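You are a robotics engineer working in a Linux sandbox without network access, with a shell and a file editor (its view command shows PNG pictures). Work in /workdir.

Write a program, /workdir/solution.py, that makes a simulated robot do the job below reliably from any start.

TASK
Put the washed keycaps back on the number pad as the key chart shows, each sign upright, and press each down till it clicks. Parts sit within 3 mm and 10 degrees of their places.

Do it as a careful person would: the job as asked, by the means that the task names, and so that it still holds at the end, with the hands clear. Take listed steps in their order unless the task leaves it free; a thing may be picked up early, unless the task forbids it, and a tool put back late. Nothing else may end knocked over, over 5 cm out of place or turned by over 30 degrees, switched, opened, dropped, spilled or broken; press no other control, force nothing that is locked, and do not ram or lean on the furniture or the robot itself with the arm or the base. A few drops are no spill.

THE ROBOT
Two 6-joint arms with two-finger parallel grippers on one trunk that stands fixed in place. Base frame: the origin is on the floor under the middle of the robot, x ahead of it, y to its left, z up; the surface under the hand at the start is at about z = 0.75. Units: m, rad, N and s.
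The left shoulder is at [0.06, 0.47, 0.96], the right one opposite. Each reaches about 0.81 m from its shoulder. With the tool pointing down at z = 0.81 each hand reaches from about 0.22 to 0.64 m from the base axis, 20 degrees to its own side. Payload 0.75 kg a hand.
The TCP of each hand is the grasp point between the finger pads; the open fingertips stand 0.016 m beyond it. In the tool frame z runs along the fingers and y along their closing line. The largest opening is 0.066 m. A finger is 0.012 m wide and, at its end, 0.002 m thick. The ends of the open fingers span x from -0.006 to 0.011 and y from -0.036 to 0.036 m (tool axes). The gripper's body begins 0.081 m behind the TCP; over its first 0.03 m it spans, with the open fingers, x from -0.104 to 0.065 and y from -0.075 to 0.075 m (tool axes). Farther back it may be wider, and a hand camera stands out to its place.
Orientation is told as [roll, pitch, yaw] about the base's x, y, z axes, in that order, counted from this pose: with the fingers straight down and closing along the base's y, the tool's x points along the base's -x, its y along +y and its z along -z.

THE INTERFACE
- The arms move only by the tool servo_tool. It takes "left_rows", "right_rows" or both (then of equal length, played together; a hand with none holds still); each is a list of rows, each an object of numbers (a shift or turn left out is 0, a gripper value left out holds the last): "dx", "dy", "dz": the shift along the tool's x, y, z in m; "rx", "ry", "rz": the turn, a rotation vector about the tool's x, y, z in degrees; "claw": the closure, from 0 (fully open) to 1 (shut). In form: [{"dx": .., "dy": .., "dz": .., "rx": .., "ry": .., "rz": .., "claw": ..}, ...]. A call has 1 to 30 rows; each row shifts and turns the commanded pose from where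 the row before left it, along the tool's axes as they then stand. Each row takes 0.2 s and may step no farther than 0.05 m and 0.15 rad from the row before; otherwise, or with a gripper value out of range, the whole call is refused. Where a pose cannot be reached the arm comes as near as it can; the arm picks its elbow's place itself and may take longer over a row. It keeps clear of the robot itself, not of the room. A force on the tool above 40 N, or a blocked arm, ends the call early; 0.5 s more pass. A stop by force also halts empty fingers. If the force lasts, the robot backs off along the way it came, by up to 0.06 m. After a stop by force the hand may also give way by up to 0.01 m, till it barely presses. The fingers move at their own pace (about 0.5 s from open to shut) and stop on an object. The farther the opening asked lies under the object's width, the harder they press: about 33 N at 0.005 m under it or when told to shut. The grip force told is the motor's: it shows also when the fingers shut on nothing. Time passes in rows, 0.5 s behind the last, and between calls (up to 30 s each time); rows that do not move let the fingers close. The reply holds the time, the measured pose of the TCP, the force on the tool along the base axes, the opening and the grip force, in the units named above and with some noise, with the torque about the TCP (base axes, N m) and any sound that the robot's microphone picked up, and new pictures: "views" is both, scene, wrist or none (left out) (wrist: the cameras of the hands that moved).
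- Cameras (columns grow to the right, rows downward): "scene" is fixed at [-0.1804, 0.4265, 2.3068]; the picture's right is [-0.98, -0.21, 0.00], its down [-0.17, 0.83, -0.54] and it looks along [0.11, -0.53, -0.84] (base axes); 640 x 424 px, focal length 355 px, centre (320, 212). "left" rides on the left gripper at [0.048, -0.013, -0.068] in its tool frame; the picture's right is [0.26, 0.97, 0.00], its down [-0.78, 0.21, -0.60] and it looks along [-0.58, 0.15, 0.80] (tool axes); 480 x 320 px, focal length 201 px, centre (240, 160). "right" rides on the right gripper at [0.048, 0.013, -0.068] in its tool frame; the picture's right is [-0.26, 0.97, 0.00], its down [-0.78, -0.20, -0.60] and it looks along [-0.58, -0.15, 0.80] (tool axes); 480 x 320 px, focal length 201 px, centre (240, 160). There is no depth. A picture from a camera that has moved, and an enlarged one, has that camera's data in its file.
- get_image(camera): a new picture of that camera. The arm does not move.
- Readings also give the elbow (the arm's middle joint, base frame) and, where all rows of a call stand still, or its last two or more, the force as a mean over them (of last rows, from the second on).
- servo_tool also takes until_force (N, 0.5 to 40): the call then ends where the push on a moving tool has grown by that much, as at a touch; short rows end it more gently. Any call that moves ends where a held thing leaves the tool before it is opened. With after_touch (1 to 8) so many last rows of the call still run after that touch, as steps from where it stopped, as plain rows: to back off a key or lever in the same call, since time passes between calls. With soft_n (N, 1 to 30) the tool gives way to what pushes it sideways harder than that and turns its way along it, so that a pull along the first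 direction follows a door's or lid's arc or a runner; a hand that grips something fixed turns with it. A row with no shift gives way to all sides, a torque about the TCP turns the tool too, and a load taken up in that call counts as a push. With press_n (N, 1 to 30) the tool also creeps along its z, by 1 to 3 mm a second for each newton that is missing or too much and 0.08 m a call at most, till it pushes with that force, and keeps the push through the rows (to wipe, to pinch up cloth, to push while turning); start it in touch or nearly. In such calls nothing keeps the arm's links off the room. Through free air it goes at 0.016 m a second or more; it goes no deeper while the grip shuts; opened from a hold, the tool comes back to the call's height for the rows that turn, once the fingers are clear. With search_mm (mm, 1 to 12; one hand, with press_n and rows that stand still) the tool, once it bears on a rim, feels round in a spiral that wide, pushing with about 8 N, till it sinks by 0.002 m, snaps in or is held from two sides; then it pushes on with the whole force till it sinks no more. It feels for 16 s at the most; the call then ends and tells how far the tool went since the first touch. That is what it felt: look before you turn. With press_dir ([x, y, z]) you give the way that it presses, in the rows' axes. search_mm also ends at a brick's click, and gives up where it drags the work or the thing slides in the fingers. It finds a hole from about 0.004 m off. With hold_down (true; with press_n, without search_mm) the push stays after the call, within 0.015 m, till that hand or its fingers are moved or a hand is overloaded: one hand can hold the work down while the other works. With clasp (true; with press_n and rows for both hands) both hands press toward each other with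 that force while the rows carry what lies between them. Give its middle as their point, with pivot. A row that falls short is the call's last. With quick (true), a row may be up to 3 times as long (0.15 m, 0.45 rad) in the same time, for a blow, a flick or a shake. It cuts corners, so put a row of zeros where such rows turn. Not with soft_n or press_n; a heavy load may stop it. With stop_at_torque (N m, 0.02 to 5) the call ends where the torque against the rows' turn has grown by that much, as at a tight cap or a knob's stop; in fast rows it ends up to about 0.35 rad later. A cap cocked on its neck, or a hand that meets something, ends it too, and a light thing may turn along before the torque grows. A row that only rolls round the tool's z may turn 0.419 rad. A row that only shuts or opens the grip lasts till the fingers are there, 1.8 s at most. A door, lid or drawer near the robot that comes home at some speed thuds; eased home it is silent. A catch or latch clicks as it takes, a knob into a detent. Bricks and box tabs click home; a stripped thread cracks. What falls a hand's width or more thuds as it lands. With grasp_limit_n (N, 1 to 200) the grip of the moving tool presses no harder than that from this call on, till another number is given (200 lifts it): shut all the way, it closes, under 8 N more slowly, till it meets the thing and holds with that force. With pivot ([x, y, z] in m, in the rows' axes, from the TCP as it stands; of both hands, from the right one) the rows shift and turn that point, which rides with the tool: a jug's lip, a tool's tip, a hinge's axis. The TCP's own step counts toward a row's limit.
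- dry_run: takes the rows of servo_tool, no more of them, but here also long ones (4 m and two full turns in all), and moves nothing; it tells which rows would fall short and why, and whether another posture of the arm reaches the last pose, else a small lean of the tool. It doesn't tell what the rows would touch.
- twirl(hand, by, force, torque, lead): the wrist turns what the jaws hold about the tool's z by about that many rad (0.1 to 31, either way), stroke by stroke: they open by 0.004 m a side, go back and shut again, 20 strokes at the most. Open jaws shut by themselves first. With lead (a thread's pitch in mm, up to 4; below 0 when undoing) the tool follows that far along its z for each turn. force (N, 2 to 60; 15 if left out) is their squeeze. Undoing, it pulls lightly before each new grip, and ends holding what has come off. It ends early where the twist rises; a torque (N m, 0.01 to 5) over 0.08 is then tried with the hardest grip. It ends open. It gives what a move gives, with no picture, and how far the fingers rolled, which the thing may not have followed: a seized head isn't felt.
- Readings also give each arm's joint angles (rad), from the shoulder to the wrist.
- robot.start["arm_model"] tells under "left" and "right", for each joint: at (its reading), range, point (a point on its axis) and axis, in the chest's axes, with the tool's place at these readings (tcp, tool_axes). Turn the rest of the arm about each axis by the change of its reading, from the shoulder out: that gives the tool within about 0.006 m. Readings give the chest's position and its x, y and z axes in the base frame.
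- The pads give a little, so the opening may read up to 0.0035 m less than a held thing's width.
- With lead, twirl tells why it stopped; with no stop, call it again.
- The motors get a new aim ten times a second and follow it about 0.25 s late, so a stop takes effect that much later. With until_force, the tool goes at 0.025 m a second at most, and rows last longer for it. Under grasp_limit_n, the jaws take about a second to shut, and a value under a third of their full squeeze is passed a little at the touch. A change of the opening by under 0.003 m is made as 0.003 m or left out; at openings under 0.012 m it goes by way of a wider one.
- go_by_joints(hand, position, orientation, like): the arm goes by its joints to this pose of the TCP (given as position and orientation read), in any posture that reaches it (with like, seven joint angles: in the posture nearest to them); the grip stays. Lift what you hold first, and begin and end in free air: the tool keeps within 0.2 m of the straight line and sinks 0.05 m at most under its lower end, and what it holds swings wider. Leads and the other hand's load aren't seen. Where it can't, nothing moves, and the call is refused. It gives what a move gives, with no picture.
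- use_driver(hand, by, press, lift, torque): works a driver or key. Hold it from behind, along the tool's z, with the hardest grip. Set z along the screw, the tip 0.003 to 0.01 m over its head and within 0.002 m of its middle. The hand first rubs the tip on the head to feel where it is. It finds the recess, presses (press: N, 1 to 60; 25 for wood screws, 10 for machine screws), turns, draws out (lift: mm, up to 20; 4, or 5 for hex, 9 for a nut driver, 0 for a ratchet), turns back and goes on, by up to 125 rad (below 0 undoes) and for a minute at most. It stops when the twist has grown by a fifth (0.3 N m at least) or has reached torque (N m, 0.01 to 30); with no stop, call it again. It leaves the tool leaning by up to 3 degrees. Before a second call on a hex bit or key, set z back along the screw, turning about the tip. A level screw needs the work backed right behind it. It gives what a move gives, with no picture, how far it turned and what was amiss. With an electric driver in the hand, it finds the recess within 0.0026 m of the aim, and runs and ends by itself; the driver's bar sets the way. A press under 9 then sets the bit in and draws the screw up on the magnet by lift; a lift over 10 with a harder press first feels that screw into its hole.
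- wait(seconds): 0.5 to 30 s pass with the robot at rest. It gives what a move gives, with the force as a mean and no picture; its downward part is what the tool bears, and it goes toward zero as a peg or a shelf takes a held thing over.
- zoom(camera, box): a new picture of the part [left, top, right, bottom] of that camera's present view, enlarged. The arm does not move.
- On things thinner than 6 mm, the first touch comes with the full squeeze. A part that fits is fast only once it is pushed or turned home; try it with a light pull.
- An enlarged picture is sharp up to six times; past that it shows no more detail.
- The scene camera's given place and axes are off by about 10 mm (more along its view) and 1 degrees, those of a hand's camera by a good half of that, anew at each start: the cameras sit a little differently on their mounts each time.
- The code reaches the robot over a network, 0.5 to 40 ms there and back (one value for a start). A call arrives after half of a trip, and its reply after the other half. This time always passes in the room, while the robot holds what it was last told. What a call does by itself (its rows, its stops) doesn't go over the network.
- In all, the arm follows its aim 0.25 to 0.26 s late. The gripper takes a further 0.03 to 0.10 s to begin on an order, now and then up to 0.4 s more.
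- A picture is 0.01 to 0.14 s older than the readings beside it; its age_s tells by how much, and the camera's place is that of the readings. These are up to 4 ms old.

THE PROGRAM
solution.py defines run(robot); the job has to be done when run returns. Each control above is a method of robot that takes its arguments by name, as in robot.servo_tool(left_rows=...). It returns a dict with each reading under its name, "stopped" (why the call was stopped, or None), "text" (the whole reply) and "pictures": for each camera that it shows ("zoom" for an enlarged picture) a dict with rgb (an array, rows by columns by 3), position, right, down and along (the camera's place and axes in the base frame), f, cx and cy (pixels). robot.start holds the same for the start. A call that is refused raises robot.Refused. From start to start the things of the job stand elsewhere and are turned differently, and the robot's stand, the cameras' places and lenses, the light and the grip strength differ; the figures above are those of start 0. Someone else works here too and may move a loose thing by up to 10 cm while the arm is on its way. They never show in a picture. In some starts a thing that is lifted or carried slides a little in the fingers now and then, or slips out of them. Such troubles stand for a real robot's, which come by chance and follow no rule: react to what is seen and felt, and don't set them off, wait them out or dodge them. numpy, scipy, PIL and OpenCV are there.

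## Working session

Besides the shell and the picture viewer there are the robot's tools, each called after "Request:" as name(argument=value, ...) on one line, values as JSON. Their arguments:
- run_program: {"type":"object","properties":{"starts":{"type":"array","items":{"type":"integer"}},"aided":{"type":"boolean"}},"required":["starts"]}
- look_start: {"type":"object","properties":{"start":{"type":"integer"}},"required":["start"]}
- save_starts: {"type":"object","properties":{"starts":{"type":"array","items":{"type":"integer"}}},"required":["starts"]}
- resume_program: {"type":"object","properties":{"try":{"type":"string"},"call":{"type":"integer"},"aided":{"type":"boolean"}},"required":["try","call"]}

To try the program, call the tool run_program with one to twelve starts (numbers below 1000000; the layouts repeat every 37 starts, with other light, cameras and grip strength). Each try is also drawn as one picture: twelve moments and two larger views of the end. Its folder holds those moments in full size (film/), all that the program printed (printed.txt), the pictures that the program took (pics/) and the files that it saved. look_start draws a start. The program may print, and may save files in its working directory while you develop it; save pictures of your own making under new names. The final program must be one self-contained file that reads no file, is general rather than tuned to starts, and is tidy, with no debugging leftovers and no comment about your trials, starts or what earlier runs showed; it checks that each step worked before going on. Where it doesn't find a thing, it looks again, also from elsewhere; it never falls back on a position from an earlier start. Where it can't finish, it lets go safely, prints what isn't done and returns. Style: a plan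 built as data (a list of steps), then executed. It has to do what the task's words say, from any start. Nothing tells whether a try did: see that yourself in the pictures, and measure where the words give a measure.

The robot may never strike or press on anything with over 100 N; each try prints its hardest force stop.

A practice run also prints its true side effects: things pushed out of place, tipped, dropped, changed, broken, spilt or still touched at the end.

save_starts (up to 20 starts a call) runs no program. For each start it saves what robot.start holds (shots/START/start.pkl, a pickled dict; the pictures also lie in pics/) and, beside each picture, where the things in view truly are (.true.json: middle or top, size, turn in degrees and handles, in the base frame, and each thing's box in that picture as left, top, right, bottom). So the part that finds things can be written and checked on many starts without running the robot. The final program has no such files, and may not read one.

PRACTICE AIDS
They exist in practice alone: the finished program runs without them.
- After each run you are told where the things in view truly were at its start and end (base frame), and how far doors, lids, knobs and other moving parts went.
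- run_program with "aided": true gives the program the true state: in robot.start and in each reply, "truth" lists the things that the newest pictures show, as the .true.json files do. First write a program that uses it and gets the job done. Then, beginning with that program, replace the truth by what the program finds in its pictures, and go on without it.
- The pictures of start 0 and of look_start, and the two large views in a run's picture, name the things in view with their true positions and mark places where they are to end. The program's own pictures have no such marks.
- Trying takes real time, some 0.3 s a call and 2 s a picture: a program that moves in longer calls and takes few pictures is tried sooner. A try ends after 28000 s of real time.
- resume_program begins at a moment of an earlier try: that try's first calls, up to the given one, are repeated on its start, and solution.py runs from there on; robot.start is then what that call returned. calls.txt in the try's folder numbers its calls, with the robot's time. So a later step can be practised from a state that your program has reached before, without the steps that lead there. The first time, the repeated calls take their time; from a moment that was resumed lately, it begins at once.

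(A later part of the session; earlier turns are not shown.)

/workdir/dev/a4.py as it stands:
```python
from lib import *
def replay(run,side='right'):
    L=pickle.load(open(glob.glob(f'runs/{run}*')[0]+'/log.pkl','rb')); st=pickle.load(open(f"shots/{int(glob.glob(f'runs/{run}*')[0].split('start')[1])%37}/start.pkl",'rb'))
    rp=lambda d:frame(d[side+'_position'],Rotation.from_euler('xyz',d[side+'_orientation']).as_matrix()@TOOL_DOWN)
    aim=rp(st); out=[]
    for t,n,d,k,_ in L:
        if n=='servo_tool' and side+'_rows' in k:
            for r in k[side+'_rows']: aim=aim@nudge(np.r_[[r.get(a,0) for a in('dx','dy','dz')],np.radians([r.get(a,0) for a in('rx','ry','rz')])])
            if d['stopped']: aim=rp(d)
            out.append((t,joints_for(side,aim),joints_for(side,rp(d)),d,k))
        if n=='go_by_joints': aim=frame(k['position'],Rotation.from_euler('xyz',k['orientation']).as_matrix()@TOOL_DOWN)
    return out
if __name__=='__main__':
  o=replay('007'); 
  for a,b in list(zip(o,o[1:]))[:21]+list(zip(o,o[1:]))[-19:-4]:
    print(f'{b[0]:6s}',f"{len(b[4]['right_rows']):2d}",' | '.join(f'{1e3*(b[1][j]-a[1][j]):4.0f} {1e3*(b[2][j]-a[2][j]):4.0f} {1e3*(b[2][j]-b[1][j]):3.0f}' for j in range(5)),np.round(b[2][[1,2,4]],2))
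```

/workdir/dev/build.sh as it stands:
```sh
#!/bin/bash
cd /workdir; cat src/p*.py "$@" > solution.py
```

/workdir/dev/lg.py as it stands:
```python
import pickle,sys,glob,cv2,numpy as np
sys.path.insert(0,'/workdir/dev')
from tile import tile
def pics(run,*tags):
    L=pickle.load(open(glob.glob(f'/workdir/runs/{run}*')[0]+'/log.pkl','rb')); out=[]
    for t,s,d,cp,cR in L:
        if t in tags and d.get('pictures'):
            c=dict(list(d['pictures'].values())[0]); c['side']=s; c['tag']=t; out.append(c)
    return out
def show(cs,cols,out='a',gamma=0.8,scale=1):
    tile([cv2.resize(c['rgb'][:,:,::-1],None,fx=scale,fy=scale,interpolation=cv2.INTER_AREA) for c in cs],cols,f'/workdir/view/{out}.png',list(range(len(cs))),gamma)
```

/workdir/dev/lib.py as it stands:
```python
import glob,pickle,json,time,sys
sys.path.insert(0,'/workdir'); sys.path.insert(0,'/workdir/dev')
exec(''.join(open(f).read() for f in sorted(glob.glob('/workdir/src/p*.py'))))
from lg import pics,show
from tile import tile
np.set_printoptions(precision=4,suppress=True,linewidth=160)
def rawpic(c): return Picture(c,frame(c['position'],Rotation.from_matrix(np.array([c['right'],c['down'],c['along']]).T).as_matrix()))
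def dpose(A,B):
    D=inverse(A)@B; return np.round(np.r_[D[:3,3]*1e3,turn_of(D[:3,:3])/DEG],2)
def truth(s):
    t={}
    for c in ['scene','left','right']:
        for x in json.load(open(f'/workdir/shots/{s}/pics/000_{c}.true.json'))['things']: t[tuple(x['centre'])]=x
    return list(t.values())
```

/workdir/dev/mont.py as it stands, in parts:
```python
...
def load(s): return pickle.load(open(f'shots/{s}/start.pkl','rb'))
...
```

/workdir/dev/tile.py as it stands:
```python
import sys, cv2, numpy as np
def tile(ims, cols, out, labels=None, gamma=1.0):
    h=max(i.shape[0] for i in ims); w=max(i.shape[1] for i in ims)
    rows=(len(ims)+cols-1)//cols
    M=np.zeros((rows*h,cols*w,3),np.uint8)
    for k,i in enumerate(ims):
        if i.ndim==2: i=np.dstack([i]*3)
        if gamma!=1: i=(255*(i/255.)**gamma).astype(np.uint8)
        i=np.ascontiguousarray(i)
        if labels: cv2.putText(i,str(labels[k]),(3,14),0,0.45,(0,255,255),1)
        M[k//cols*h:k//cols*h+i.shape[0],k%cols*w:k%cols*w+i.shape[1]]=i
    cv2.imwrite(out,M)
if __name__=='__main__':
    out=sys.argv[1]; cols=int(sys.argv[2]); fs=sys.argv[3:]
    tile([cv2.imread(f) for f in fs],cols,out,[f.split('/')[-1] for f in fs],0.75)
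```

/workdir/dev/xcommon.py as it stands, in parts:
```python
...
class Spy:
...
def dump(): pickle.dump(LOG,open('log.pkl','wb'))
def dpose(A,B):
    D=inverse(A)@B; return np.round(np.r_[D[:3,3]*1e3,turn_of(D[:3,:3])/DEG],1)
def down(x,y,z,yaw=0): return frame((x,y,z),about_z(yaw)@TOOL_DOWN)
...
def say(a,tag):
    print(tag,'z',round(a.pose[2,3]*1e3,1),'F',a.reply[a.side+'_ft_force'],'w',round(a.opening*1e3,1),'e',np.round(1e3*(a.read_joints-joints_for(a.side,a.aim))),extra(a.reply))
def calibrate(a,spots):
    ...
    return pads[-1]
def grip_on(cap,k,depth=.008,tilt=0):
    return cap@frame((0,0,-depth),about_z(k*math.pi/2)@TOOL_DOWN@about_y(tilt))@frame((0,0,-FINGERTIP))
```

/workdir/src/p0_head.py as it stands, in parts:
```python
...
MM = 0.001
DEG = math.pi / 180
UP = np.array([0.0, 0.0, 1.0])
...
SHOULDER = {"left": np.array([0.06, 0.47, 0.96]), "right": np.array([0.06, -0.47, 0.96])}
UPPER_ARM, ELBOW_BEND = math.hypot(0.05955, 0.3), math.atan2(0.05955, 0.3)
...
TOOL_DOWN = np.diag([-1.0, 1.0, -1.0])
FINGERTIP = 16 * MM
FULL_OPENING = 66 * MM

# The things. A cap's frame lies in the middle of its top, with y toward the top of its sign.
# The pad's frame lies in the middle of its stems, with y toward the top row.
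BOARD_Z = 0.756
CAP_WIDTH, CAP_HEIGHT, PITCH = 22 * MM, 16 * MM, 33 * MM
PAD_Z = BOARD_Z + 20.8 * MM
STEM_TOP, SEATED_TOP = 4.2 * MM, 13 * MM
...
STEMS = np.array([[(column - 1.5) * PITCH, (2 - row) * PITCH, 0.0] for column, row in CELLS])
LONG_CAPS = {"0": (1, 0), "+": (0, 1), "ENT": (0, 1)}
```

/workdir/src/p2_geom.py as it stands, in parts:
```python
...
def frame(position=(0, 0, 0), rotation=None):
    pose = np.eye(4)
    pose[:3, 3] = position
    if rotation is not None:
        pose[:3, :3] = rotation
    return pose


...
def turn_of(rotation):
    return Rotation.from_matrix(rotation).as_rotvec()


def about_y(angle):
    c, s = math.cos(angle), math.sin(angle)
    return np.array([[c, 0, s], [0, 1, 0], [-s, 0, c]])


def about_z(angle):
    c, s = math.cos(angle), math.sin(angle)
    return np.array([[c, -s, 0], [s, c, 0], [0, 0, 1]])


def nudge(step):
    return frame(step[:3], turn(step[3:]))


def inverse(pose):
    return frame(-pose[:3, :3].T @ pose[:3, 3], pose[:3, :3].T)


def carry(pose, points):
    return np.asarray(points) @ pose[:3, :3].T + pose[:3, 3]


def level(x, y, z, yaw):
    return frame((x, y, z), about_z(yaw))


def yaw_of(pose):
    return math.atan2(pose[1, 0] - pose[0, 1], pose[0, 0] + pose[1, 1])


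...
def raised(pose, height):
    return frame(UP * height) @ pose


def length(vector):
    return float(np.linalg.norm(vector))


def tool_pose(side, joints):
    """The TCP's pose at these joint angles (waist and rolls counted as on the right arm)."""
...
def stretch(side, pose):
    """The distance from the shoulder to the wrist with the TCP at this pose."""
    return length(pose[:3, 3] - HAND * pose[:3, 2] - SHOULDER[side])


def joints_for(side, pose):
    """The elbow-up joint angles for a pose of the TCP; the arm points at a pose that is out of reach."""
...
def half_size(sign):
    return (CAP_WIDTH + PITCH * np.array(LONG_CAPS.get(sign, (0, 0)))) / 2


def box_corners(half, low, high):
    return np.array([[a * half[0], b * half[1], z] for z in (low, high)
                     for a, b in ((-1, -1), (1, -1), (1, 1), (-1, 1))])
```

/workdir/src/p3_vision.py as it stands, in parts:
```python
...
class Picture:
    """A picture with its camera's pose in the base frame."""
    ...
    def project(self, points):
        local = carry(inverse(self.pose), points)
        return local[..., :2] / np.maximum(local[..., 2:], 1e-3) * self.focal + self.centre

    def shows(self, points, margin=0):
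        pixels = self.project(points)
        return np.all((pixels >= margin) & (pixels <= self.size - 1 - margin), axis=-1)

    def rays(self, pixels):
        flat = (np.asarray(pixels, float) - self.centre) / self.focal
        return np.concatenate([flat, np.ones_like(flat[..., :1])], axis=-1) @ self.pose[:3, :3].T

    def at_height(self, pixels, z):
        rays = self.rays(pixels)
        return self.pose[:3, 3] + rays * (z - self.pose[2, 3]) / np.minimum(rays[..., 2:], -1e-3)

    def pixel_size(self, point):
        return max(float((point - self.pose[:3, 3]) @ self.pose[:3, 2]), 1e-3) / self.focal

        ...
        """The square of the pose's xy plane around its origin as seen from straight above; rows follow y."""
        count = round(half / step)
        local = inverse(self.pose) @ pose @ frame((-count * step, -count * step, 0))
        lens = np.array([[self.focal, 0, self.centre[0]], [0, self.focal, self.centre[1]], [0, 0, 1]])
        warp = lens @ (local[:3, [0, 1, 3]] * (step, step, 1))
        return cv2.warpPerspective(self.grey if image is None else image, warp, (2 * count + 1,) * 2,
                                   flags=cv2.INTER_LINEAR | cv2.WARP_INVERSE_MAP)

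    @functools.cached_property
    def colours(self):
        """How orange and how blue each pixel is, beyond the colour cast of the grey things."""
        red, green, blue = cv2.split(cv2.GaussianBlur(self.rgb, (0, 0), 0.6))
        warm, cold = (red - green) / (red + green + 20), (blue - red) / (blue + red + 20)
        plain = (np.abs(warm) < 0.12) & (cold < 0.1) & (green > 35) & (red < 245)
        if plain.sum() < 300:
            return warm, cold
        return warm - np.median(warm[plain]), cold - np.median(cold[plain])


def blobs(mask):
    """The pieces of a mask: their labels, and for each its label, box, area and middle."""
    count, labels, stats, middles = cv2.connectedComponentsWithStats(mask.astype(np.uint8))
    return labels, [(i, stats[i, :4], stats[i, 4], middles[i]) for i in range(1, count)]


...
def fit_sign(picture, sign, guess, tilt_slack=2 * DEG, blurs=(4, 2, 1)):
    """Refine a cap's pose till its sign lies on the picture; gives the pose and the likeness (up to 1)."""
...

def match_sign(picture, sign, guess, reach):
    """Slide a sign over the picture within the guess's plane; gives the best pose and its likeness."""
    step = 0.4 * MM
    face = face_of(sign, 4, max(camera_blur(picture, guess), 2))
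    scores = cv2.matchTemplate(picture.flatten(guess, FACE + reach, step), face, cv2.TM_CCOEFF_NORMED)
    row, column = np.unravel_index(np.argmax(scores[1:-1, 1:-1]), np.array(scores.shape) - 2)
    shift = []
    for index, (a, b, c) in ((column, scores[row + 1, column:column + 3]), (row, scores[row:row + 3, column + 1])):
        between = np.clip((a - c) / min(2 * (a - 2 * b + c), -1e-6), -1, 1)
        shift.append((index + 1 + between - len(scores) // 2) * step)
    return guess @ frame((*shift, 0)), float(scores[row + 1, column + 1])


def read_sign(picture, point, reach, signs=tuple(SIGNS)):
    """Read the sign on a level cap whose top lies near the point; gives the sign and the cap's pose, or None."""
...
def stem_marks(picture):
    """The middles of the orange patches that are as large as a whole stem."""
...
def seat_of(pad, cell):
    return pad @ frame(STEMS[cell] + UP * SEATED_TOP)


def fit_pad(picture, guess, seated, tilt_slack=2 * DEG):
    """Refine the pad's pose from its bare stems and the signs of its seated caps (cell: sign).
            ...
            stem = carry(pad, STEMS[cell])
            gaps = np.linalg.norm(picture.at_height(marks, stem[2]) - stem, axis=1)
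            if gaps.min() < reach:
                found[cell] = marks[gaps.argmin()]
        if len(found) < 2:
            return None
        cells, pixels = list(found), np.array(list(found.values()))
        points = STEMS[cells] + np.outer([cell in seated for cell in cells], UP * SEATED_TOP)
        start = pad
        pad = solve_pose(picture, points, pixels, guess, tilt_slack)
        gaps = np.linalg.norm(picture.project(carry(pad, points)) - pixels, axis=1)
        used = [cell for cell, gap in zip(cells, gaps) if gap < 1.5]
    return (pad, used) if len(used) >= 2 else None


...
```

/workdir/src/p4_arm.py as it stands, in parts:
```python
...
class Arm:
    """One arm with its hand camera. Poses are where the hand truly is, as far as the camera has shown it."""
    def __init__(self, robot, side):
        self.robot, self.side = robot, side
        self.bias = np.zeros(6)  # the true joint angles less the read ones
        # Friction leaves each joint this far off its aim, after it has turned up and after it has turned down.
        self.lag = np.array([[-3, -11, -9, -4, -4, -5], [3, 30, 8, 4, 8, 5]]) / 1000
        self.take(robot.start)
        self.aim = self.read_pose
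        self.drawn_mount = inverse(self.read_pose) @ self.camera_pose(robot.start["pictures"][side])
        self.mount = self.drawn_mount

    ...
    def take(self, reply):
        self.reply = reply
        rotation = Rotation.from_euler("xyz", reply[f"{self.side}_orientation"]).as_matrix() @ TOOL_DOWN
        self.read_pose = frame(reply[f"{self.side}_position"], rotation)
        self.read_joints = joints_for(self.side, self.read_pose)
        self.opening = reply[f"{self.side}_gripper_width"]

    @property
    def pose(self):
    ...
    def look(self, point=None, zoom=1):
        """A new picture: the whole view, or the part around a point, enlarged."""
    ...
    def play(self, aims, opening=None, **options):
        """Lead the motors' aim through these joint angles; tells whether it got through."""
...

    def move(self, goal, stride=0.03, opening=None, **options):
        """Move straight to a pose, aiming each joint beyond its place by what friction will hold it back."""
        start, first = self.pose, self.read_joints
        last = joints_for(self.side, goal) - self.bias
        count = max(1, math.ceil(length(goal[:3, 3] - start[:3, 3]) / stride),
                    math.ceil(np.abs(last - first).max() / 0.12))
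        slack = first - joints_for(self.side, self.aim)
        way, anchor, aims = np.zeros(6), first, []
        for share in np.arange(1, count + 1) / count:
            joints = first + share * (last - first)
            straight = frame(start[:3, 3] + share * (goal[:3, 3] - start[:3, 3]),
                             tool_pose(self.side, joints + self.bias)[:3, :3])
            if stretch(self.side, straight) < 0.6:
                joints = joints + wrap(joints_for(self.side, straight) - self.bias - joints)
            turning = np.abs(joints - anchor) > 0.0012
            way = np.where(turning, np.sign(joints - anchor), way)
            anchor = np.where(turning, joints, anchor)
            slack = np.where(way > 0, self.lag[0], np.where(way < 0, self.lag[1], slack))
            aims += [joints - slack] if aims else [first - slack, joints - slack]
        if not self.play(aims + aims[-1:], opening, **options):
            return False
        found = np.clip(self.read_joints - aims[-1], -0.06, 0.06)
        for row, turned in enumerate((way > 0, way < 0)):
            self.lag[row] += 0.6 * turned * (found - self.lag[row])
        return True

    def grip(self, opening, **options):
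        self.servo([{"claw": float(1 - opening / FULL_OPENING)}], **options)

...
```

View /workdir/view/a.png

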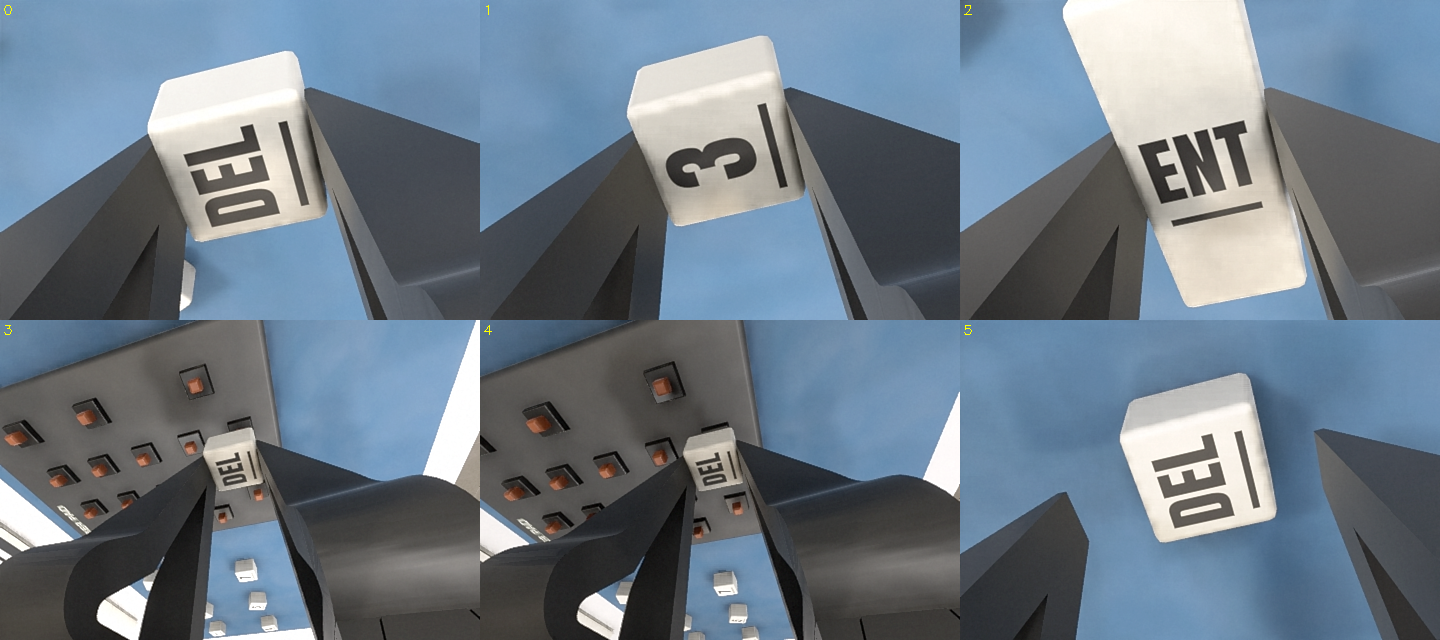

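```bash
cd /workdir; python3 - <<'E'
s=open('src/p3_vision.py').read()
new='''def fit_outline(picture, sign, guess, tilt_slack=2 * DEG):
    """Refine a cap's pose till its outline lies on the picture, with its sign kept where the guess shows it.

    Gives the pose and the share of the outline that was found.
    """
    corners = box_corners(half_size(sign) - ROUNDING, ROUNDING - CAP_HEIGHT, -ROUNDING)
    across = np.linalg.svd([guess[:3, 3] - picture.pose[:3, 3]])[2][1:]
    firmness = np.diag(1 / np.array([0.01, 0.01, 0.01, tilt_slack, tilt_slack, 5 * DEG]) ** 2)
    firmness[:3, :3] += guess[:3, :3].T @ across.T @ across @ guess[:3, :3] / (0.15 * MM) ** 2
    pixel = picture.pixel_size(guess[:3, 3])
    pose, weights = guess, np.zeros(1)
    for reach in (1.5 * MM + pixel, 0.6 * MM + pixel, 0.4 * MM + pixel):
        eye = (inverse(pose) @ picture.pose[:, 3])[:3]
        order = cv2.convexHull(picture.project(carry(pose, corners)).astype(np.float32), returnPoints=False)
        hull, points, normals = corners[order.ravel()], [], []
        for a, b in zip(hull, np.roll(hull, -1, axis=0)):
            normal = np.cross(b - a, a - eye)
            normal *= np.sign(normal @ (a - corners.mean(axis=0))) / length(normal)
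            points += list(np.linspace(a, b, round(length(b - a) / (1.5 * MM))) + ROUNDING * normal)
            normals += [normal] * (len(points) - len(normals))
        points, normals, ticks = np.array(points), np.array(normals), np.linspace(-reach, reach, 31)
        lines = carry(pose, points[:, None] + ticks[:, None] * normals[:, None])
        profiles = cv2.remap(picture.white, picture.project(lines).astype(np.float32), None, cv2.INTER_LINEAR)
        drops = np.maximum(profiles[:, :-1] - profiles[:, 1:], 0) ** 3
        offsets = drops @ (ticks[:-1] + ticks[1:]) / 2 / (drops.sum(axis=1) + 1e-9)
        clear = picture.shows(lines).all(axis=1) & (profiles[:, :8].max(axis=1) > 1.3 * profiles[:, -8:].min(axis=1))
        slopes = np.column_stack([normals, np.cross(points, normals)])
        drift = inverse(guess) @ pose
        drift, change = np.concatenate([drift[:3, 3], turn_of(drift[:3, :3])]), np.zeros(6)
        for spread in (1.0, 0.5, 0.25, 0.2):
            weights = clear / (1 + ((offsets - slopes @ change) / (spread * MM + pixel / 2)) ** 2) ** 2
            weighted = slopes.T * weights / (0.2 * MM + pixel) ** 2
            change = np.linalg.solve(weighted @ slopes + firmness, weighted @ offsets - firmness @ drift)
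        pose = pose @ nudge(change)
    return pose, float(np.mean(weights > 0.3))


def match_sign('''
s=s.replace('def match_sign(',new,1)
s=s.replace('''    @functools.cached_property
    def colours''','''    @functools.cached_property
    def white(self):
        return cv2.GaussianBlur(self.rgb.min(axis=2), (0, 0), 0.7)

    @functools.cached_property
    def colours''')
s=s.replace("        start = pad\n","")
open('src/p3_vision.py','w').write(s)
s=open('src/p0_head.py').read()
s=s.replace("CAP_WIDTH, CAP_HEIGHT, PITCH = 22 * MM, 16 * MM, 33 * MM","CAP_WIDTH, CAP_HEIGHT, ROUNDING, PITCH = 22 * MM, 16 * MM, 1.6 * MM, 33 * MM")
open('src/p0_head.py','w').write(s)
E
cat > dev/t3.py <<'E'
from lib import *
L=pickle.load(open('runs/007_start0/log.pkl','rb'))
def outline(p,sign,pose,im,col):
    c=carry(pose,box_corners(half_size(sign)-ROUNDING,ROUNDING-CAP_HEIGHT,-ROUNDING)); pts=[]
    for v in np.random.RandomState(0).randn(300,3): pts+=list(c+v/length(v)*ROUNDING)
    h=cv2.convexHull(p.project(np.array(pts)).astype(np.float32)); cv2.polylines(im,[np.round(h*16).astype(np.int32)],True,col,1,cv2.LINE_AA,4)
st=pickle.load(open('shots/0/start.pkl','rb'))
rp=lambda d:frame(d['right_position'],Rotation.from_euler('xyz',d['right_orientation']).as_matrix()@TOOL_DOWN)
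mount=inverse(rp(st))@rawpic(st['pictures']['right']).pose
ims=[]
for t,n,d,k,_ in L:
    if n=='zoom' and t in('pick','held','press'):
        c=d['pictures']['zoom']; p=rawpic(c); p.pose=mount
        best=None
        pt=p.at_height if 0 else None
        ray=p.rays(p.size/2); 
        P=Picture(c,frame((0,0,0),TOOL_DOWN)@mount)
        for z in (-.008,-.02,-.035):
            r=read_sign(P,P.at_height(P.size/2,z),.012,('DEL','3','ENT'))
            if r: break
        if not r: print(t,'none'); continue
        sign,pose=r; pose,s=fit_sign(P,sign,pose,5*DEG); t0=time.time(); q,sh=fit_outline(P,sign,pose,5*DEG)
        f=lambda a:np.round(np.r_[a[:3,3]*1e3,a[:2,2]/DEG,yaw_of(a)/DEG],1)
        print(t,sign,f(pose),round(s,2),f(q),round(sh,2),round(time.time()-t0,3))
        im=c['rgb'][:,:,::-1].copy(); outline(P,sign,q,im,(0,0,255)); ims.append(im)
tile(ims[2:8],3,'view/a.png')
E
python3 dev/t3.py
```

```text
pick DEL [ -3.3  -7.  -39.2   0.7   1.5 179.7] 0.99 [ -3.6  -6.9 -38.6   1.    0.  179.9] 1.0 0.012
pick DEL [ -1.1  -0.9 -21.1   0.    0.9 179.6] 0.98 [ -1.4  -0.8 -20.7   0.5  -0.5 179.8] 1.0 0.01
pick DEL [ -1.9  -1.9  -5.   -0.2   0.5 179.9] 0.92 [  -1.9   -1.8   -5.2    0.    -0.9 -179.8] 0.79 0.01
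held DEL [ -2.1  -1.8  -4.7   0.1   0.4 179.9] 0.92 [  -1.9   -1.8   -5.2   -0.1   -0.8 -179.9] 0.76 0.01
press DEL [ -1.8  -1.9  -5.2   1.4   0.6 179.9] 0.9 [  -1.8   -1.8   -5.2    0.3   -1.1 -179.6] 0.76 0.01
press DEL [ -1.8  -1.9  -5.2   1.4   0.6 179.9] 0.9 [  -1.8   -1.8   -5.2    0.2   -1.1 -179.7] 0.76 0.01
press DEL [ -1.8  -1.9  -5.2   1.4   0.6 179.9] 0.9 [  -1.8   -1.8   -5.2    0.3   -1.  -179.7] 0.76 0.011
press DEL [ -1.8  -1.8  -5.1   1.5   0.6 179.9] 0.9 [  -1.8   -1.8   -5.2    0.3   -1.  -179.7] 0.74 0.011
press DEL [ -1.8  -1.8  -5.1   1.8   0.6 179.8] 0.9 [  -1.8   -1.8   -5.2    0.5   -1.1 -179.7] 0.76 0.011
press DEL [ -1.8  -1.8  -5.    2.5   0.6 179.7] 0.89 [  -1.7   -1.8   -5.1    1.3   -1.  -179.8] 0.74 0.011
press DEL [ -2.4  -1.8  -3.5   3.7   0.8 179.8] 0.89 [ -2.4  -1.7  -3.7   2.5  -0.4 179.9] 0.77 0.011
pick 3 [  2.1  -3.8 -35.4  -0.7  -0.3 179.7] 0.99 [  2.   -3.8 -35.3   0.6  -0.7 179.8] 1.0 0.01
pick 3 [  -2.2    1.7  -18.3   -0.6   -1.6 -179.8] 0.97 [  -1.8    1.7  -19.     0.6   -0.9 -179.9] 1.0 0.011
pick 3 [ -3.3  -1.6  -7.3  -1.    1.5 179.7] 0.92 [  -3.2   -1.6   -7.6    0.9    1.1 -179.8] 0.8 0.011
held 3 [ -3.3  -1.7  -7.3  -1.2   1.9 179.4] 0.92 [  -3.2   -1.6   -7.6    0.9    1.  -179.8] 0.8 0.011
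press 3 [  -3.7   -1.5   -6.6   -1.6    0.  -179.3] 0.89 [  -3.1   -1.6   -7.7    1.3    0.8 -179.6] 0.79 0.012
press 3 [  -3.7   -1.5   -6.6   -1.6   -0.  -179.3] 0.89 [  -3.1   -1.6   -7.7    1.3    0.7 -179.5] 0.79 0.01
press 3 [  -3.7   -1.5   -6.5   -1.6   -0.1 -179.2] 0.89 [  -3.1   -1.6   -7.7    1.3    0.7 -179.6] 0.79 0.01
press 3 [  -3.8   -1.5   -6.5   -1.6    0.1 -179.2] 0.89 [  -3.1   -1.6   -7.7    1.2    0.8 -179.7] 0.79 0.011
pick ENT [-14.1 -11.6 -38.2   3.    0.6  89.3] 0.99 [-14.  -11.7 -38.8   1.2   0.5  89.4] 0.83 0.011
pick ENT [ -0.1  -0.6 -18.    0.7  -0.6  90.8] 0.98 [  0.1  -0.6 -18.4  -0.3  -0.4  90.6] 0.8 0.011
pick ENT [-2.  -1.6 -6.   1.3  0.2 90.1] 0.94 [-1.4 -1.8 -7.  -0.2 -0.5 90.2] 0.62 0.009
held ENT [-1.9 -1.6 -6.1  1.2  0.3 90. ] 0.95 [-1.5 -1.7 -6.9 -0.2 -0.4 90.3] 0.63 0.009
press none
```

View /workdir/view/a.png

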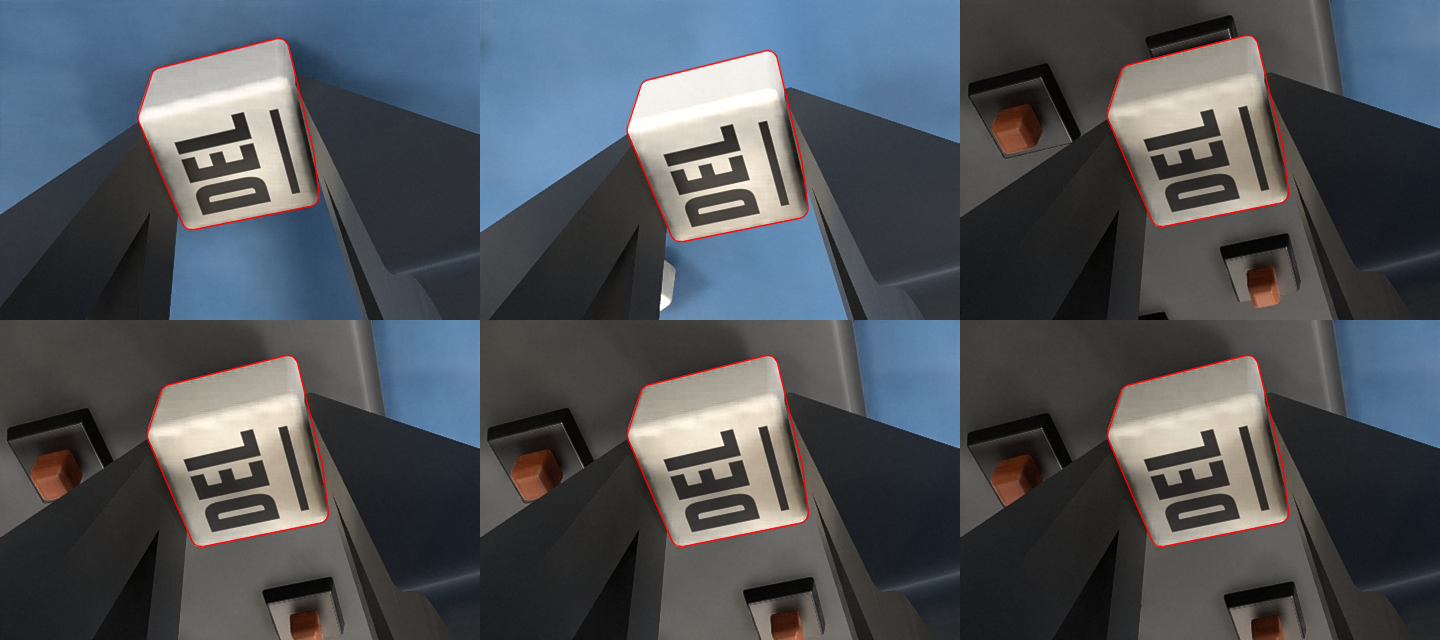

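```bash
cd /workdir
cat > dev/t3.py <<'E'
from a4 import *
def jac(side,q):
    T=tool_pose(side,q); J=np.zeros((6,6))
    for j in range(6):
        d=np.zeros(6); d[j]=1e-5; U=tool_pose(side,q+d); J[:3,j]=(U[:3,3]-T[:3,3])/1e-5; J[3:,j]=turn_of(U[:3,:3]@T[:3,:3].T)/1e-5
    return J
o=replay('007')[:24]
R=[]
for t,aim,q,d,k in o:
    tau=jac('right',q).T@np.r_[d['right_ft_force'],d['right_torque']]; e=q-aim
    R.append((e,tau)); print(f'{t:6s}',round(stretch('right',tool_pose('right',q)),2),np.round(e*1e3),np.round(tau,1),d['right_ft_force'])
E_=np.array([r[0] for r in R]); T=np.array([r[1] for r in R])
for j in range(6): print(j,np.polyfit(E_[5:,j],T[5:,j],1),np.corrcoef(E_[5:,j],T[5:,j])[0,1])
E
python3 dev/t3.py 2>&1 | cut -c1-150; cd dev
```

```text
       0.45 [  6.  -6. -16.   4.  12.   5.] [ 0.3 -1.6 -1.5  0.2 -0.1  0.1] [0.9, 1.8, 4.3]
       0.52 [  2. -12.  13.   8.  -8. -12.] [ 0.2  1.4  4.2  0.1  2.7 -0. ] [-11.2, -9.0, -0.7]
       0.55 [  0. -11.  12.   2.  -6.  -8.] [-0.5  2.   4.5 -0.1  2.9 -0. ] [-9.9, -12.2, -2.4]
read   0.47 [  4.  28. -11.   7.   7.   5.] [ 0.3 -0.1 -3.6  0.1 -2.4  0. ] [10.5, 7.4, -2.3]
read   0.46 [  3. -12.  -9.  11.   7.  -3.] [-0.2 -1.7 -2.   0.1 -0.6  0.1] [3.5, 1.9, 3.1]
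pick   0.47 [  2. -12.   9.   8.   1.  -7.] [-0.3  1.1  4.  -0.2  2.4 -0. ] [-10.0, -6.9, 1.5]
pick   0.47 [  3. -13.  -7.   7.   5.  -1.] [ 0.5 -1.6 -1.6  0.1 -0.3 -0. ] [1.9, 2.2, 3.0]
pick   0.47 [ 4. -8. -6.  6.  6. -5.] [ 0.4 -1.1 -0.2  0.3  0.4  0. ] [-1.2, 0.4, 3.2]
pick   0.47 [ 2. -8. -6. 12.  6. -6.] [ 0.1 -1.2 -0.1 -0.   0.5 -0. ] [-1.2, -0.5, 3.5]
pick   0.47 [ 2. 27.  9. 10. -5. -5.] [ 0.1  2.5  2.   0.1  0.2 -0. ] [-2.3, -1.0, -5.2]
hover  0.58 [ -2. -14.  20.   3. -12.   9.] [ 0.4  3.3  5.5  0.1  4.2 -0. ] [-16.7, -14.5, -1.5]
hover  0.58 [-1. -6. -6.  3.  2.  5.] [-0.1 -1.4 -0.8 -0.1 -0.1  0. ] [0.9, 0.6, 2.4]
hover  0.58 [-2. -2. -8.  8. 15. -3.] [ 0.7  2.3  4.5  0.3  3.7 -0. ] [-13.6, -11.2, 1.0]
hover  0.58 [ -2.  -0. -25.   4.  18.  -1.] [-0.5 -2.3 -1.6 -0.1 -0.4  0. ] [3.0, 1.7, 3.5]
hover  0.58 [  4.  38. -22.  -3.  15.  -1.] [-0.2 -1.8 -4.7 -0.2 -4.  -0.1] [15.6, 14.0, -2.3]
hover  0.58 [ 2. 39.  1. -3.  1.  2.] [-0.3  2.6  1.8 -0.2  0.5 -0. ] [-2.2, -2.8, -3.9]
press  0.58 [ -1.   2. -28.  -0.  11.   5.] [-0.2 -2.7 -2.1 -0.  -0.7  0. ] [3.6, 2.9, 3.8]
press  0.58 [ -2.  -5. -14.  -4.   7.   4.] [-0.6 -3.6 -2.6 -0.2 -0.7 -0. ] [4.5, 2.8, 5.3]
press  0.58 [ -2. -11. -14.  -4.  11.   4.] [-1.2 -5.1 -2.6 -0.3  0.1  0. ] [2.3, -0.6, 9.1]
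press  0.58 [ -2. -17. -16.  -5.  20.   4.] [-1.4 -6.4 -1.8 -0.5  1.6  0. ] [-3.9, -6.9, 13.4]
press  0.58 [ -3. -32. -10.  -5.  25.   4.] [ -0.7 -12.8  -6.3  -0.3   0.6   0.1] [1.5, -0.1, 23.2]
press  0.58 [ -3. -48. -13.  -4.  41.   4.] [ -0.8 -12.7  -2.2  -0.4   4.9   0.1] [-13.4, -14.4, 29.2]
press  0.58 [0. 0. 0. 0. 0. 0.] [ 0.4 -3.8 -3.1  0.2 -1.3 -0. ] [3.6, 4.3, 4.5]
release 0.58 [-0. -2.  3.  1. -4. -1.] [ 0.1 -1.4 -2.1 -0.  -1.3 -0. ] [5.5, 5.4, 0.5]
0 [106.0535  -0.1859] 0.46179398908289976
1 [140.8582  -1.9059] 0.655916232865752
2 [165.3994   0.4154] 0.6543387163438869
3 [25.6556 -0.1318] 0.6717032796104526
4 [35.8278  0.2211] 0.20549455947493198
5 [ 4.303  -0.0021] 0.45696909257546975
```

```bash
cd /workdir; cat > dev/t3.py <<'E'
from a4 import *
L=pickle.load(open('runs/007_start0/log.pkl','rb'))
for t,n,d,k,_ in L:
    if 'heard' in d['text'] or d.get('stopped') or 'search_mm' in k: print(t,n,{a:b for a,b in d.items() if not a.startswith(('left','right','chest','text','pictures','truth'))}, [l for l in d['text'].split('\n') if not l.startswith(('left','right','chest'))])
E
python3 dev/t3.py 2>&1 | cut -c1-520
```

```text
press servo_tool {'stopped': None, 'clock': 35.3, 'heard': 'snap'} ['clock: 35.3', 'heard: snap']
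press servo_tool {'stopped': 'stopped in row 2 (right hand): the force on the tool passed its limit at 46 N (the readings are from after the stop); the commanded pose is now the measured one', 'clock': 38.3, 'stops so far': '1, the hardest at 46 N', 'stopped in row 2 (right hand)': 'the force on the tool passed its limit at 46 N (the readings are from after the stop); the commanded pose is now the measured one'} ['clock: 38.3', 'stops so far: 1, the hardest at 46 N', 'stopped in row 2 (right hand): the force on the
press servo_tool {'stopped': 'stopped in row 6 (right hand): it sank and bears again, or is held from two sides; the commanded pose is now the measured one', 'clock': 110.4, 'the right tool went since the first touch': [-0.0034, 0.0012, -0.0117], 'heard': 'snap', 'stops so far': '1, the hardest at 46 N', 'stopped in row 6 (right hand)': 'it sank and bears again, or is held from two sides; the commanded pose is now the measured one'} ['clock: 110.4', 'the right tool went since the first touch: [-0.0034, 0.0012, -0.0
release servo_tool {'stopped': None, 'clock': 111.8, 'heard': 'pop', 'stops so far': '1, the hardest at 46 N'} ['clock: 111.8', 'heard: pop', 'stops so far: 1, the hardest at 46 N']
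```

```bash
cd /workdir; python3 - <<'E'
s=open('src/p4_arm.py').read()
s=s.replace('''        self.take(robot.start)
        self.aim''','''        self.heard = ""
        self.take(robot.start)
        self.aim''')
s=s.replace('''        self.opening = reply[f"{self.side}_gripper_width"]
''','''        self.opening = reply[f"{self.side}_gripper_width"]
        self.heard += f" {reply.get('heard', '')}"
''')
s=s.replace('''    def move(self, goal, stride=0.03, opening=None, **options):
        """Move straight to a pose, aiming each joint beyond its place by what friction will hold it back."""''','''    def move(self, goal, stride=0.03, opening=None, touching=False):
        """Move straight to a pose, aiming each joint beyond its place by what friction will hold it back."""''')
s=s.replace('''        if not self.play(aims + aims[-1:], opening, **options):
            return False
        found = np.clip(self.read_joints - aims[-1], -0.06, 0.06)
        for row, turned in enumerate((way > 0, way < 0)):
            self.lag[row] += 0.6 * turned * (found - self.lag[row])
        return True
''','''        if not self.play(aims + aims[-1:], opening):
            return False
        found = np.clip(self.read_joints - aims[-1], -0.06, 0.06)
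        for row, sense in enumerate((1, -1)):
            turned = (way == sense) & (sense * (self.read_joints - first) > 0.004) & (not touching)
            self.lag[row] += 0.5 * turned * (found - self.lag[row])
        return True

    def push(self, force):
        """Add to the push straight down, by the torque of the shoulder and the elbow alone."""
        joints = joints_for(self.side, self.aim)
        reach = length((self.read_pose[:3, 3] - SHOULDER[self.side])[:2])
        levers = np.array([reach, reach - UPPER_ARM * math.sin(self.read_joints[1] + ELBOW_BEND)])
        step = np.array([0, *(force * levers / STIFFNESS), 0, 0, 0])
        return self.play([joints + step / 2, joints + step])
''')
open('src/p4_arm.py','w').write(s)
s=open('src/p0_head.py').read()
s=s.replace("FULL_OPENING = 66 * MM\n","FULL_OPENING = 66 * MM\nSTIFFNESS = np.array([265.0, 227.0])  # of the shoulder and the elbow, in N m per rad\n")
open('src/p0_head.py','w').write(s)
s=open('dev/xcommon.py').read()
s=s[:s.index('def grip_on')]+'''def grip_on(k,tilt=0,depth=.008):
    return frame((0,0,.004-depth),about_z(k*math.pi/2)@TOOL_DOWN@about_y(-tilt))@frame((0,0,.004-FINGERTIP))
def flat(c): return level(*c[:3,3],yaw_of(c))
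def refit(p,sign,c,reach,tilt):
    c,_=match_sign(p,sign,c,reach); c,s=fit_sign(p,sign,c,tilt); c,o=fit_outline(p,sign,c,tilt); return c,s,o
def pick(a,xy,k=None,tilt=0,pad=None,cell=0):
    az=math.atan2(xy[1]-SHOULDER[a.side][1],xy[0]-.06)
    a.move(raised(a.pose,max(0,.85-a.pose[2,3])),opening=.066)
    a.move(level(*xy,.85,az)@grip_on(0,tilt,.004))
    pt=np.array([*xy,.772]); sign,cap=read_sign(a.look(pt,2.5),pt,.03); print(sign,cap[:3,3]*1e3,yaw_of(cap)/DEG)
    ks=[k for k in range(4) if sign not in LONG_CAPS or k%2==(sign!='0')]
    if tilt: k=min(ks,key=lambda k:stretch(a.side,cap@grip_on(k,tilt)))
    else: k=min(ks,key=lambda k:max(abs(joints_for(a.side,c@grip_on(k))[5]) for c in (cap,seat_of(pad,cell))))
    G=grip_on(k,tilt)
    for h in (.04,.016):
        g=raised(flat(cap)@G,h); a.move(g,opening=.04); e=dpose(g,a.pose)
        cap,s,o=refit(a.look(cap[:3,3],3),sign,flat(cap),.01,2*DEG); print(' err',e,'cap',cap[:3,3]*1e3,round(s,2),round(o,2))
    g=flat(cap)@G; a.move(g,stride=.006); e=dpose(g,a.pose); a.grip(0)
    a.move(raised(a.pose,.05)); held=inverse(G); p=a.look((a.pose@held)[:3,3],3); c,s,o=refit(p,sign,p.tool@held,.008,5*DEG)
    held=inverse(p.tool)@c; print(' err',e,'held',dpose(inverse(G),held),round(s,2),round(o,2),'w',a.opening,'stretch',round(stretch(a.side,g),3))
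    return sign,held
'''
open('dev/xcommon.py','w').write(s)
E
cat > dev/x5.py <<'E'
def run(robot):
  robot=Spy(robot)
  try:
    a=Arm(robot,'right'); b=Arm(robot,'left')
    b.move(down(.3,.4,1.0))
    pad=calibrate(a,[(.30,-.16,.92,.6),(.36,-.10,.87,.4),(.32,-.04,.9,0)])
    robot.tag='drag'
    cell=11; G=grip_on(0,0,.0065)
    st=lambda pad:flat(pad)@frame(STEMS[cell]+UP*STEM_TOP)
    k=min(range(4),key=lambda k:abs(joints_for('right',st(pad)@grip_on(k))[5])); G=grip_on(k,0,.0065)
    for h in (.04,.012):
        a.move(raised(st(pad)@G,h),opening=.026); f=fit_pad(a.look(),pad,{}); pad=f[0]; print(len(f[1]),pad[:3,3]*1e3,yaw_of(pad)/DEG)
    a.move(st(pad)@G,stride=.006); a.grip(0); say(a,'shut'); p=a.look(); pad=fit_pad(p,pad,{})[0]; rel=inverse(p.tool)@pad; print(dpose(st(pad)@G,p.tool))
    for dx,dy,dyaw in ((-.04,0,0),(-.04,-.03,0),(-.04,-.03,-.3),(-.04,-.05,0)):
        goal=level(pad[0,3]+dx,pad[1,3]+dy,pad[2,3],yaw_of(pad)+dyaw)@inverse(flat(pad))@pad
        a.move(goal@inverse(rel),stride=.008,touching=True); say(a,'drag'); p=a.look(); f=fit_pad(p,p.tool@rel,{})
        print('   ',None if not f else (dpose(goal,f[0]),dpose(rel,inverse(p.tool)@f[0])))
    pad=f[0]; a.grip(.026); a.move(raised(a.pose,.06)); pad=fit_pad(a.look(),pad,{})[0]; print(pad[:3,3]*1e3,yaw_of(pad)/DEG)
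    robot.tag='pick'
    sign,held=pick(a,(.361,-.334),pad=pad,cell=11)
    rs=np.random.RandomState(0)
    for i in range(36):
        robot.tag='trial'
        cell=[11,8,14,13,16,7,10,5,12][i%9]; r=[0,2,3,4][i//9]*MM; an=rs.rand()*6.28; off=np.array([r*math.cos(an),r*math.sin(an),0])
        def goal(h): return pad@frame(STEMS[cell]+off+UP*(STEM_TOP+CAP_HEIGHT+h))@inverse(held)
        def rel(): 
            global_pad=fit_pad(p,pad,{})[0]; return global_pad,dpose(global_pad@frame(STEMS[cell]+UP*(STEM_TOP+CAP_HEIGHT)),p.tool@held)
        a.move(raised(a.pose,.035)); out=[]
        for h in (.03,.012,.002):
            a.move(goal(h),stride=.03 if h>.02 else .006); p=a.look(); pad,e=rel(); out.append(np.round(e[:3]-off*1e3-[0,0,h*1e3],1))
        old=pad; a.move(goal(-.0075),stride=.003,touching=True); p=a.look(); pad,e2=rel()
        z=a.look((a.pose@held)[:3,3],3); c,s,o=refit(z,sign,z.tool@held,.006,5*DEG); slip=dpose(held,inverse(z.tool)@c); held=inverse(z.tool)@c
        print(i,cell,round(stretch('right',a.pose),2),*out,'| at',e[:2],'->',e2[:3],'pad',dpose(old,pad)[:2],'slip',round(length(slip[:3]),1),round(length(slip[3:]),1),a.heard.strip()); a.heard=''
    robot.tag='push'
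    off*=0; cell=11; a.move(raised(a.pose,.035))
    for h in (.03,.012,.002): a.move(goal(h),stride=.03 if h>.02 else .006); p=a.look(); pad,e=rel()
    a.move(goal(-.0075),stride=.003,touching=True)
    for n in range(5):
        p=a.look(); pad,e=rel(); say(a,str(e)+str(pad[:2,3]*1e3)); a.push(5)
    a.push(-25); say(a,'relax'); a.grip(.027); say(a,'open'); a.move(raised(a.pose,.04)); say(a,'up')
  finally: dump()
E
dev/build.sh dev/xcommon.py dev/x5.py
```

```text
(no output)
```

Request:
run_program(starts=[11], aided=true)

```text
start 11: the program crashed; ended at 9 s after 10 calls; force stops 0; side effects: none; picture: runs/008_start11/film.png
truly, at the start (base frame, m): number pad middle [0.395, -0.01, 0.768], turned -90.0 degrees; keycap middle [0.272, 0.228, 0.764], turned -92.0 degrees; keycap middle [0.456, -0.245, 0.764], turned -70.0 degrees; keycap middle [0.276, 0.306, 0.764], turned -70.0 degrees; keycap middle [0.451, 0.313, 0.764], turned -85.0 degrees; keycap middle [0.359, 0.145, 0.764], turned -89.0 degrees; keycap middle [0.401, -0.177, 0.764], turned 105.0 degrees; keycap middle [0.275, 0.14, 0.764], turned -100.0 degrees; long keycap middle [0.456, 0.142, 0.764], turned -108.0 degrees; keycap middle [0.361, 0.316, 0.764], turned -82.0 degrees; keycap middle [0.363, 0.229, 0.764], turned -110.0 degrees; keycap middle [0.361, -0.334, 0.764], turned -99.0 degrees; keycap middle [0.275, -0.335, 0.764], turned -76.0 degrees; keycap middle [0.5, -0.32, 0.764], turned -177.0 degrees; keycap middle [0.326, -0.248, 0.764], turned 129.0 degrees; long keycap middle [0.216, -0.22, 0.764], turned -29.0 degrees
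truly, at the end (base frame, m): number pad middle [0.395, -0.01, 0.768], turned -90.0 degrees; keycap middle [0.272, 0.228, 0.764], turned -92.0 degrees; keycap middle [0.456, -0.245, 0.764], turned -70.0 degrees; keycap middle [0.276, 0.306, 0.764], turned -70.0 degrees; keycap middle [0.451, 0.313, 0.764], turned -85.0 degrees; keycap middle [0.359, 0.145, 0.764], turned -89.0 degrees; keycap middle [0.401, -0.177, 0.764], turned 105.0 degrees; keycap middle [0.275, 0.14, 0.764], turned -100.0 degrees; long keycap middle [0.456, 0.142, 0.764], turned -108.0 degrees; keycap middle [0.361, 0.316, 0.764], turned -82.0 degrees; keycap middle [0.363, 0.229, 0.764], turned -110.0 degrees; keycap middle [0.361, -0.334, 0.764], turned -99.0 degrees; keycap middle [0.275, -0.335, 0.764], turned -76.0 degrees; keycap middle [0.5, -0.32, 0.764], turned -177.0 degrees; keycap middle [0.326, -0.248, 0.764], turned 129.0 degrees; long keycap middle [0.216, -0.22, 0.764], turned -29.0 degrees
tips [-3.93 -4.95 14.5 ] pad False
tips [-3.85 -4.98 14.33] pad False
tips [-3.85 -4.98 14.33] pad False
bias [0. 0. 0. 0. 0. 0.]
Traceback (most recent call last):
  File "solution.py", line 674, in run
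    pad=calibrate(a,[(.30,-.16,.92,.6),(.36,-.10,.87,.4),(.32,-.04,.9,0)])
  File "solution.py", line 647, in calibrate
    return pads[-1]
           ~~~~^^^^
IndexError: list index out of range
```

```bash
cd /workdir; cat > dev/t3.py <<'E'
from lib import *
cs=pics('008',''); show(cs,3)
for c in cs[1::2]:
    p=rawpic(c); m=stem_marks(p); print(len(m),[int(b[2]) for b in blobs((p.colours[0] > 0.12) & (p.grey > 12))[1]])
E
python3 dev/t3.py
```

```text
5 [32, 28, 25, 30, 31, 10]
9 [114, 123, 77, 83, 80, 77, 65, 61, 57]
12 [65, 69, 50, 54, 61, 60, 14, 1, 56, 57, 50, 35, 34, 38, 2]
```

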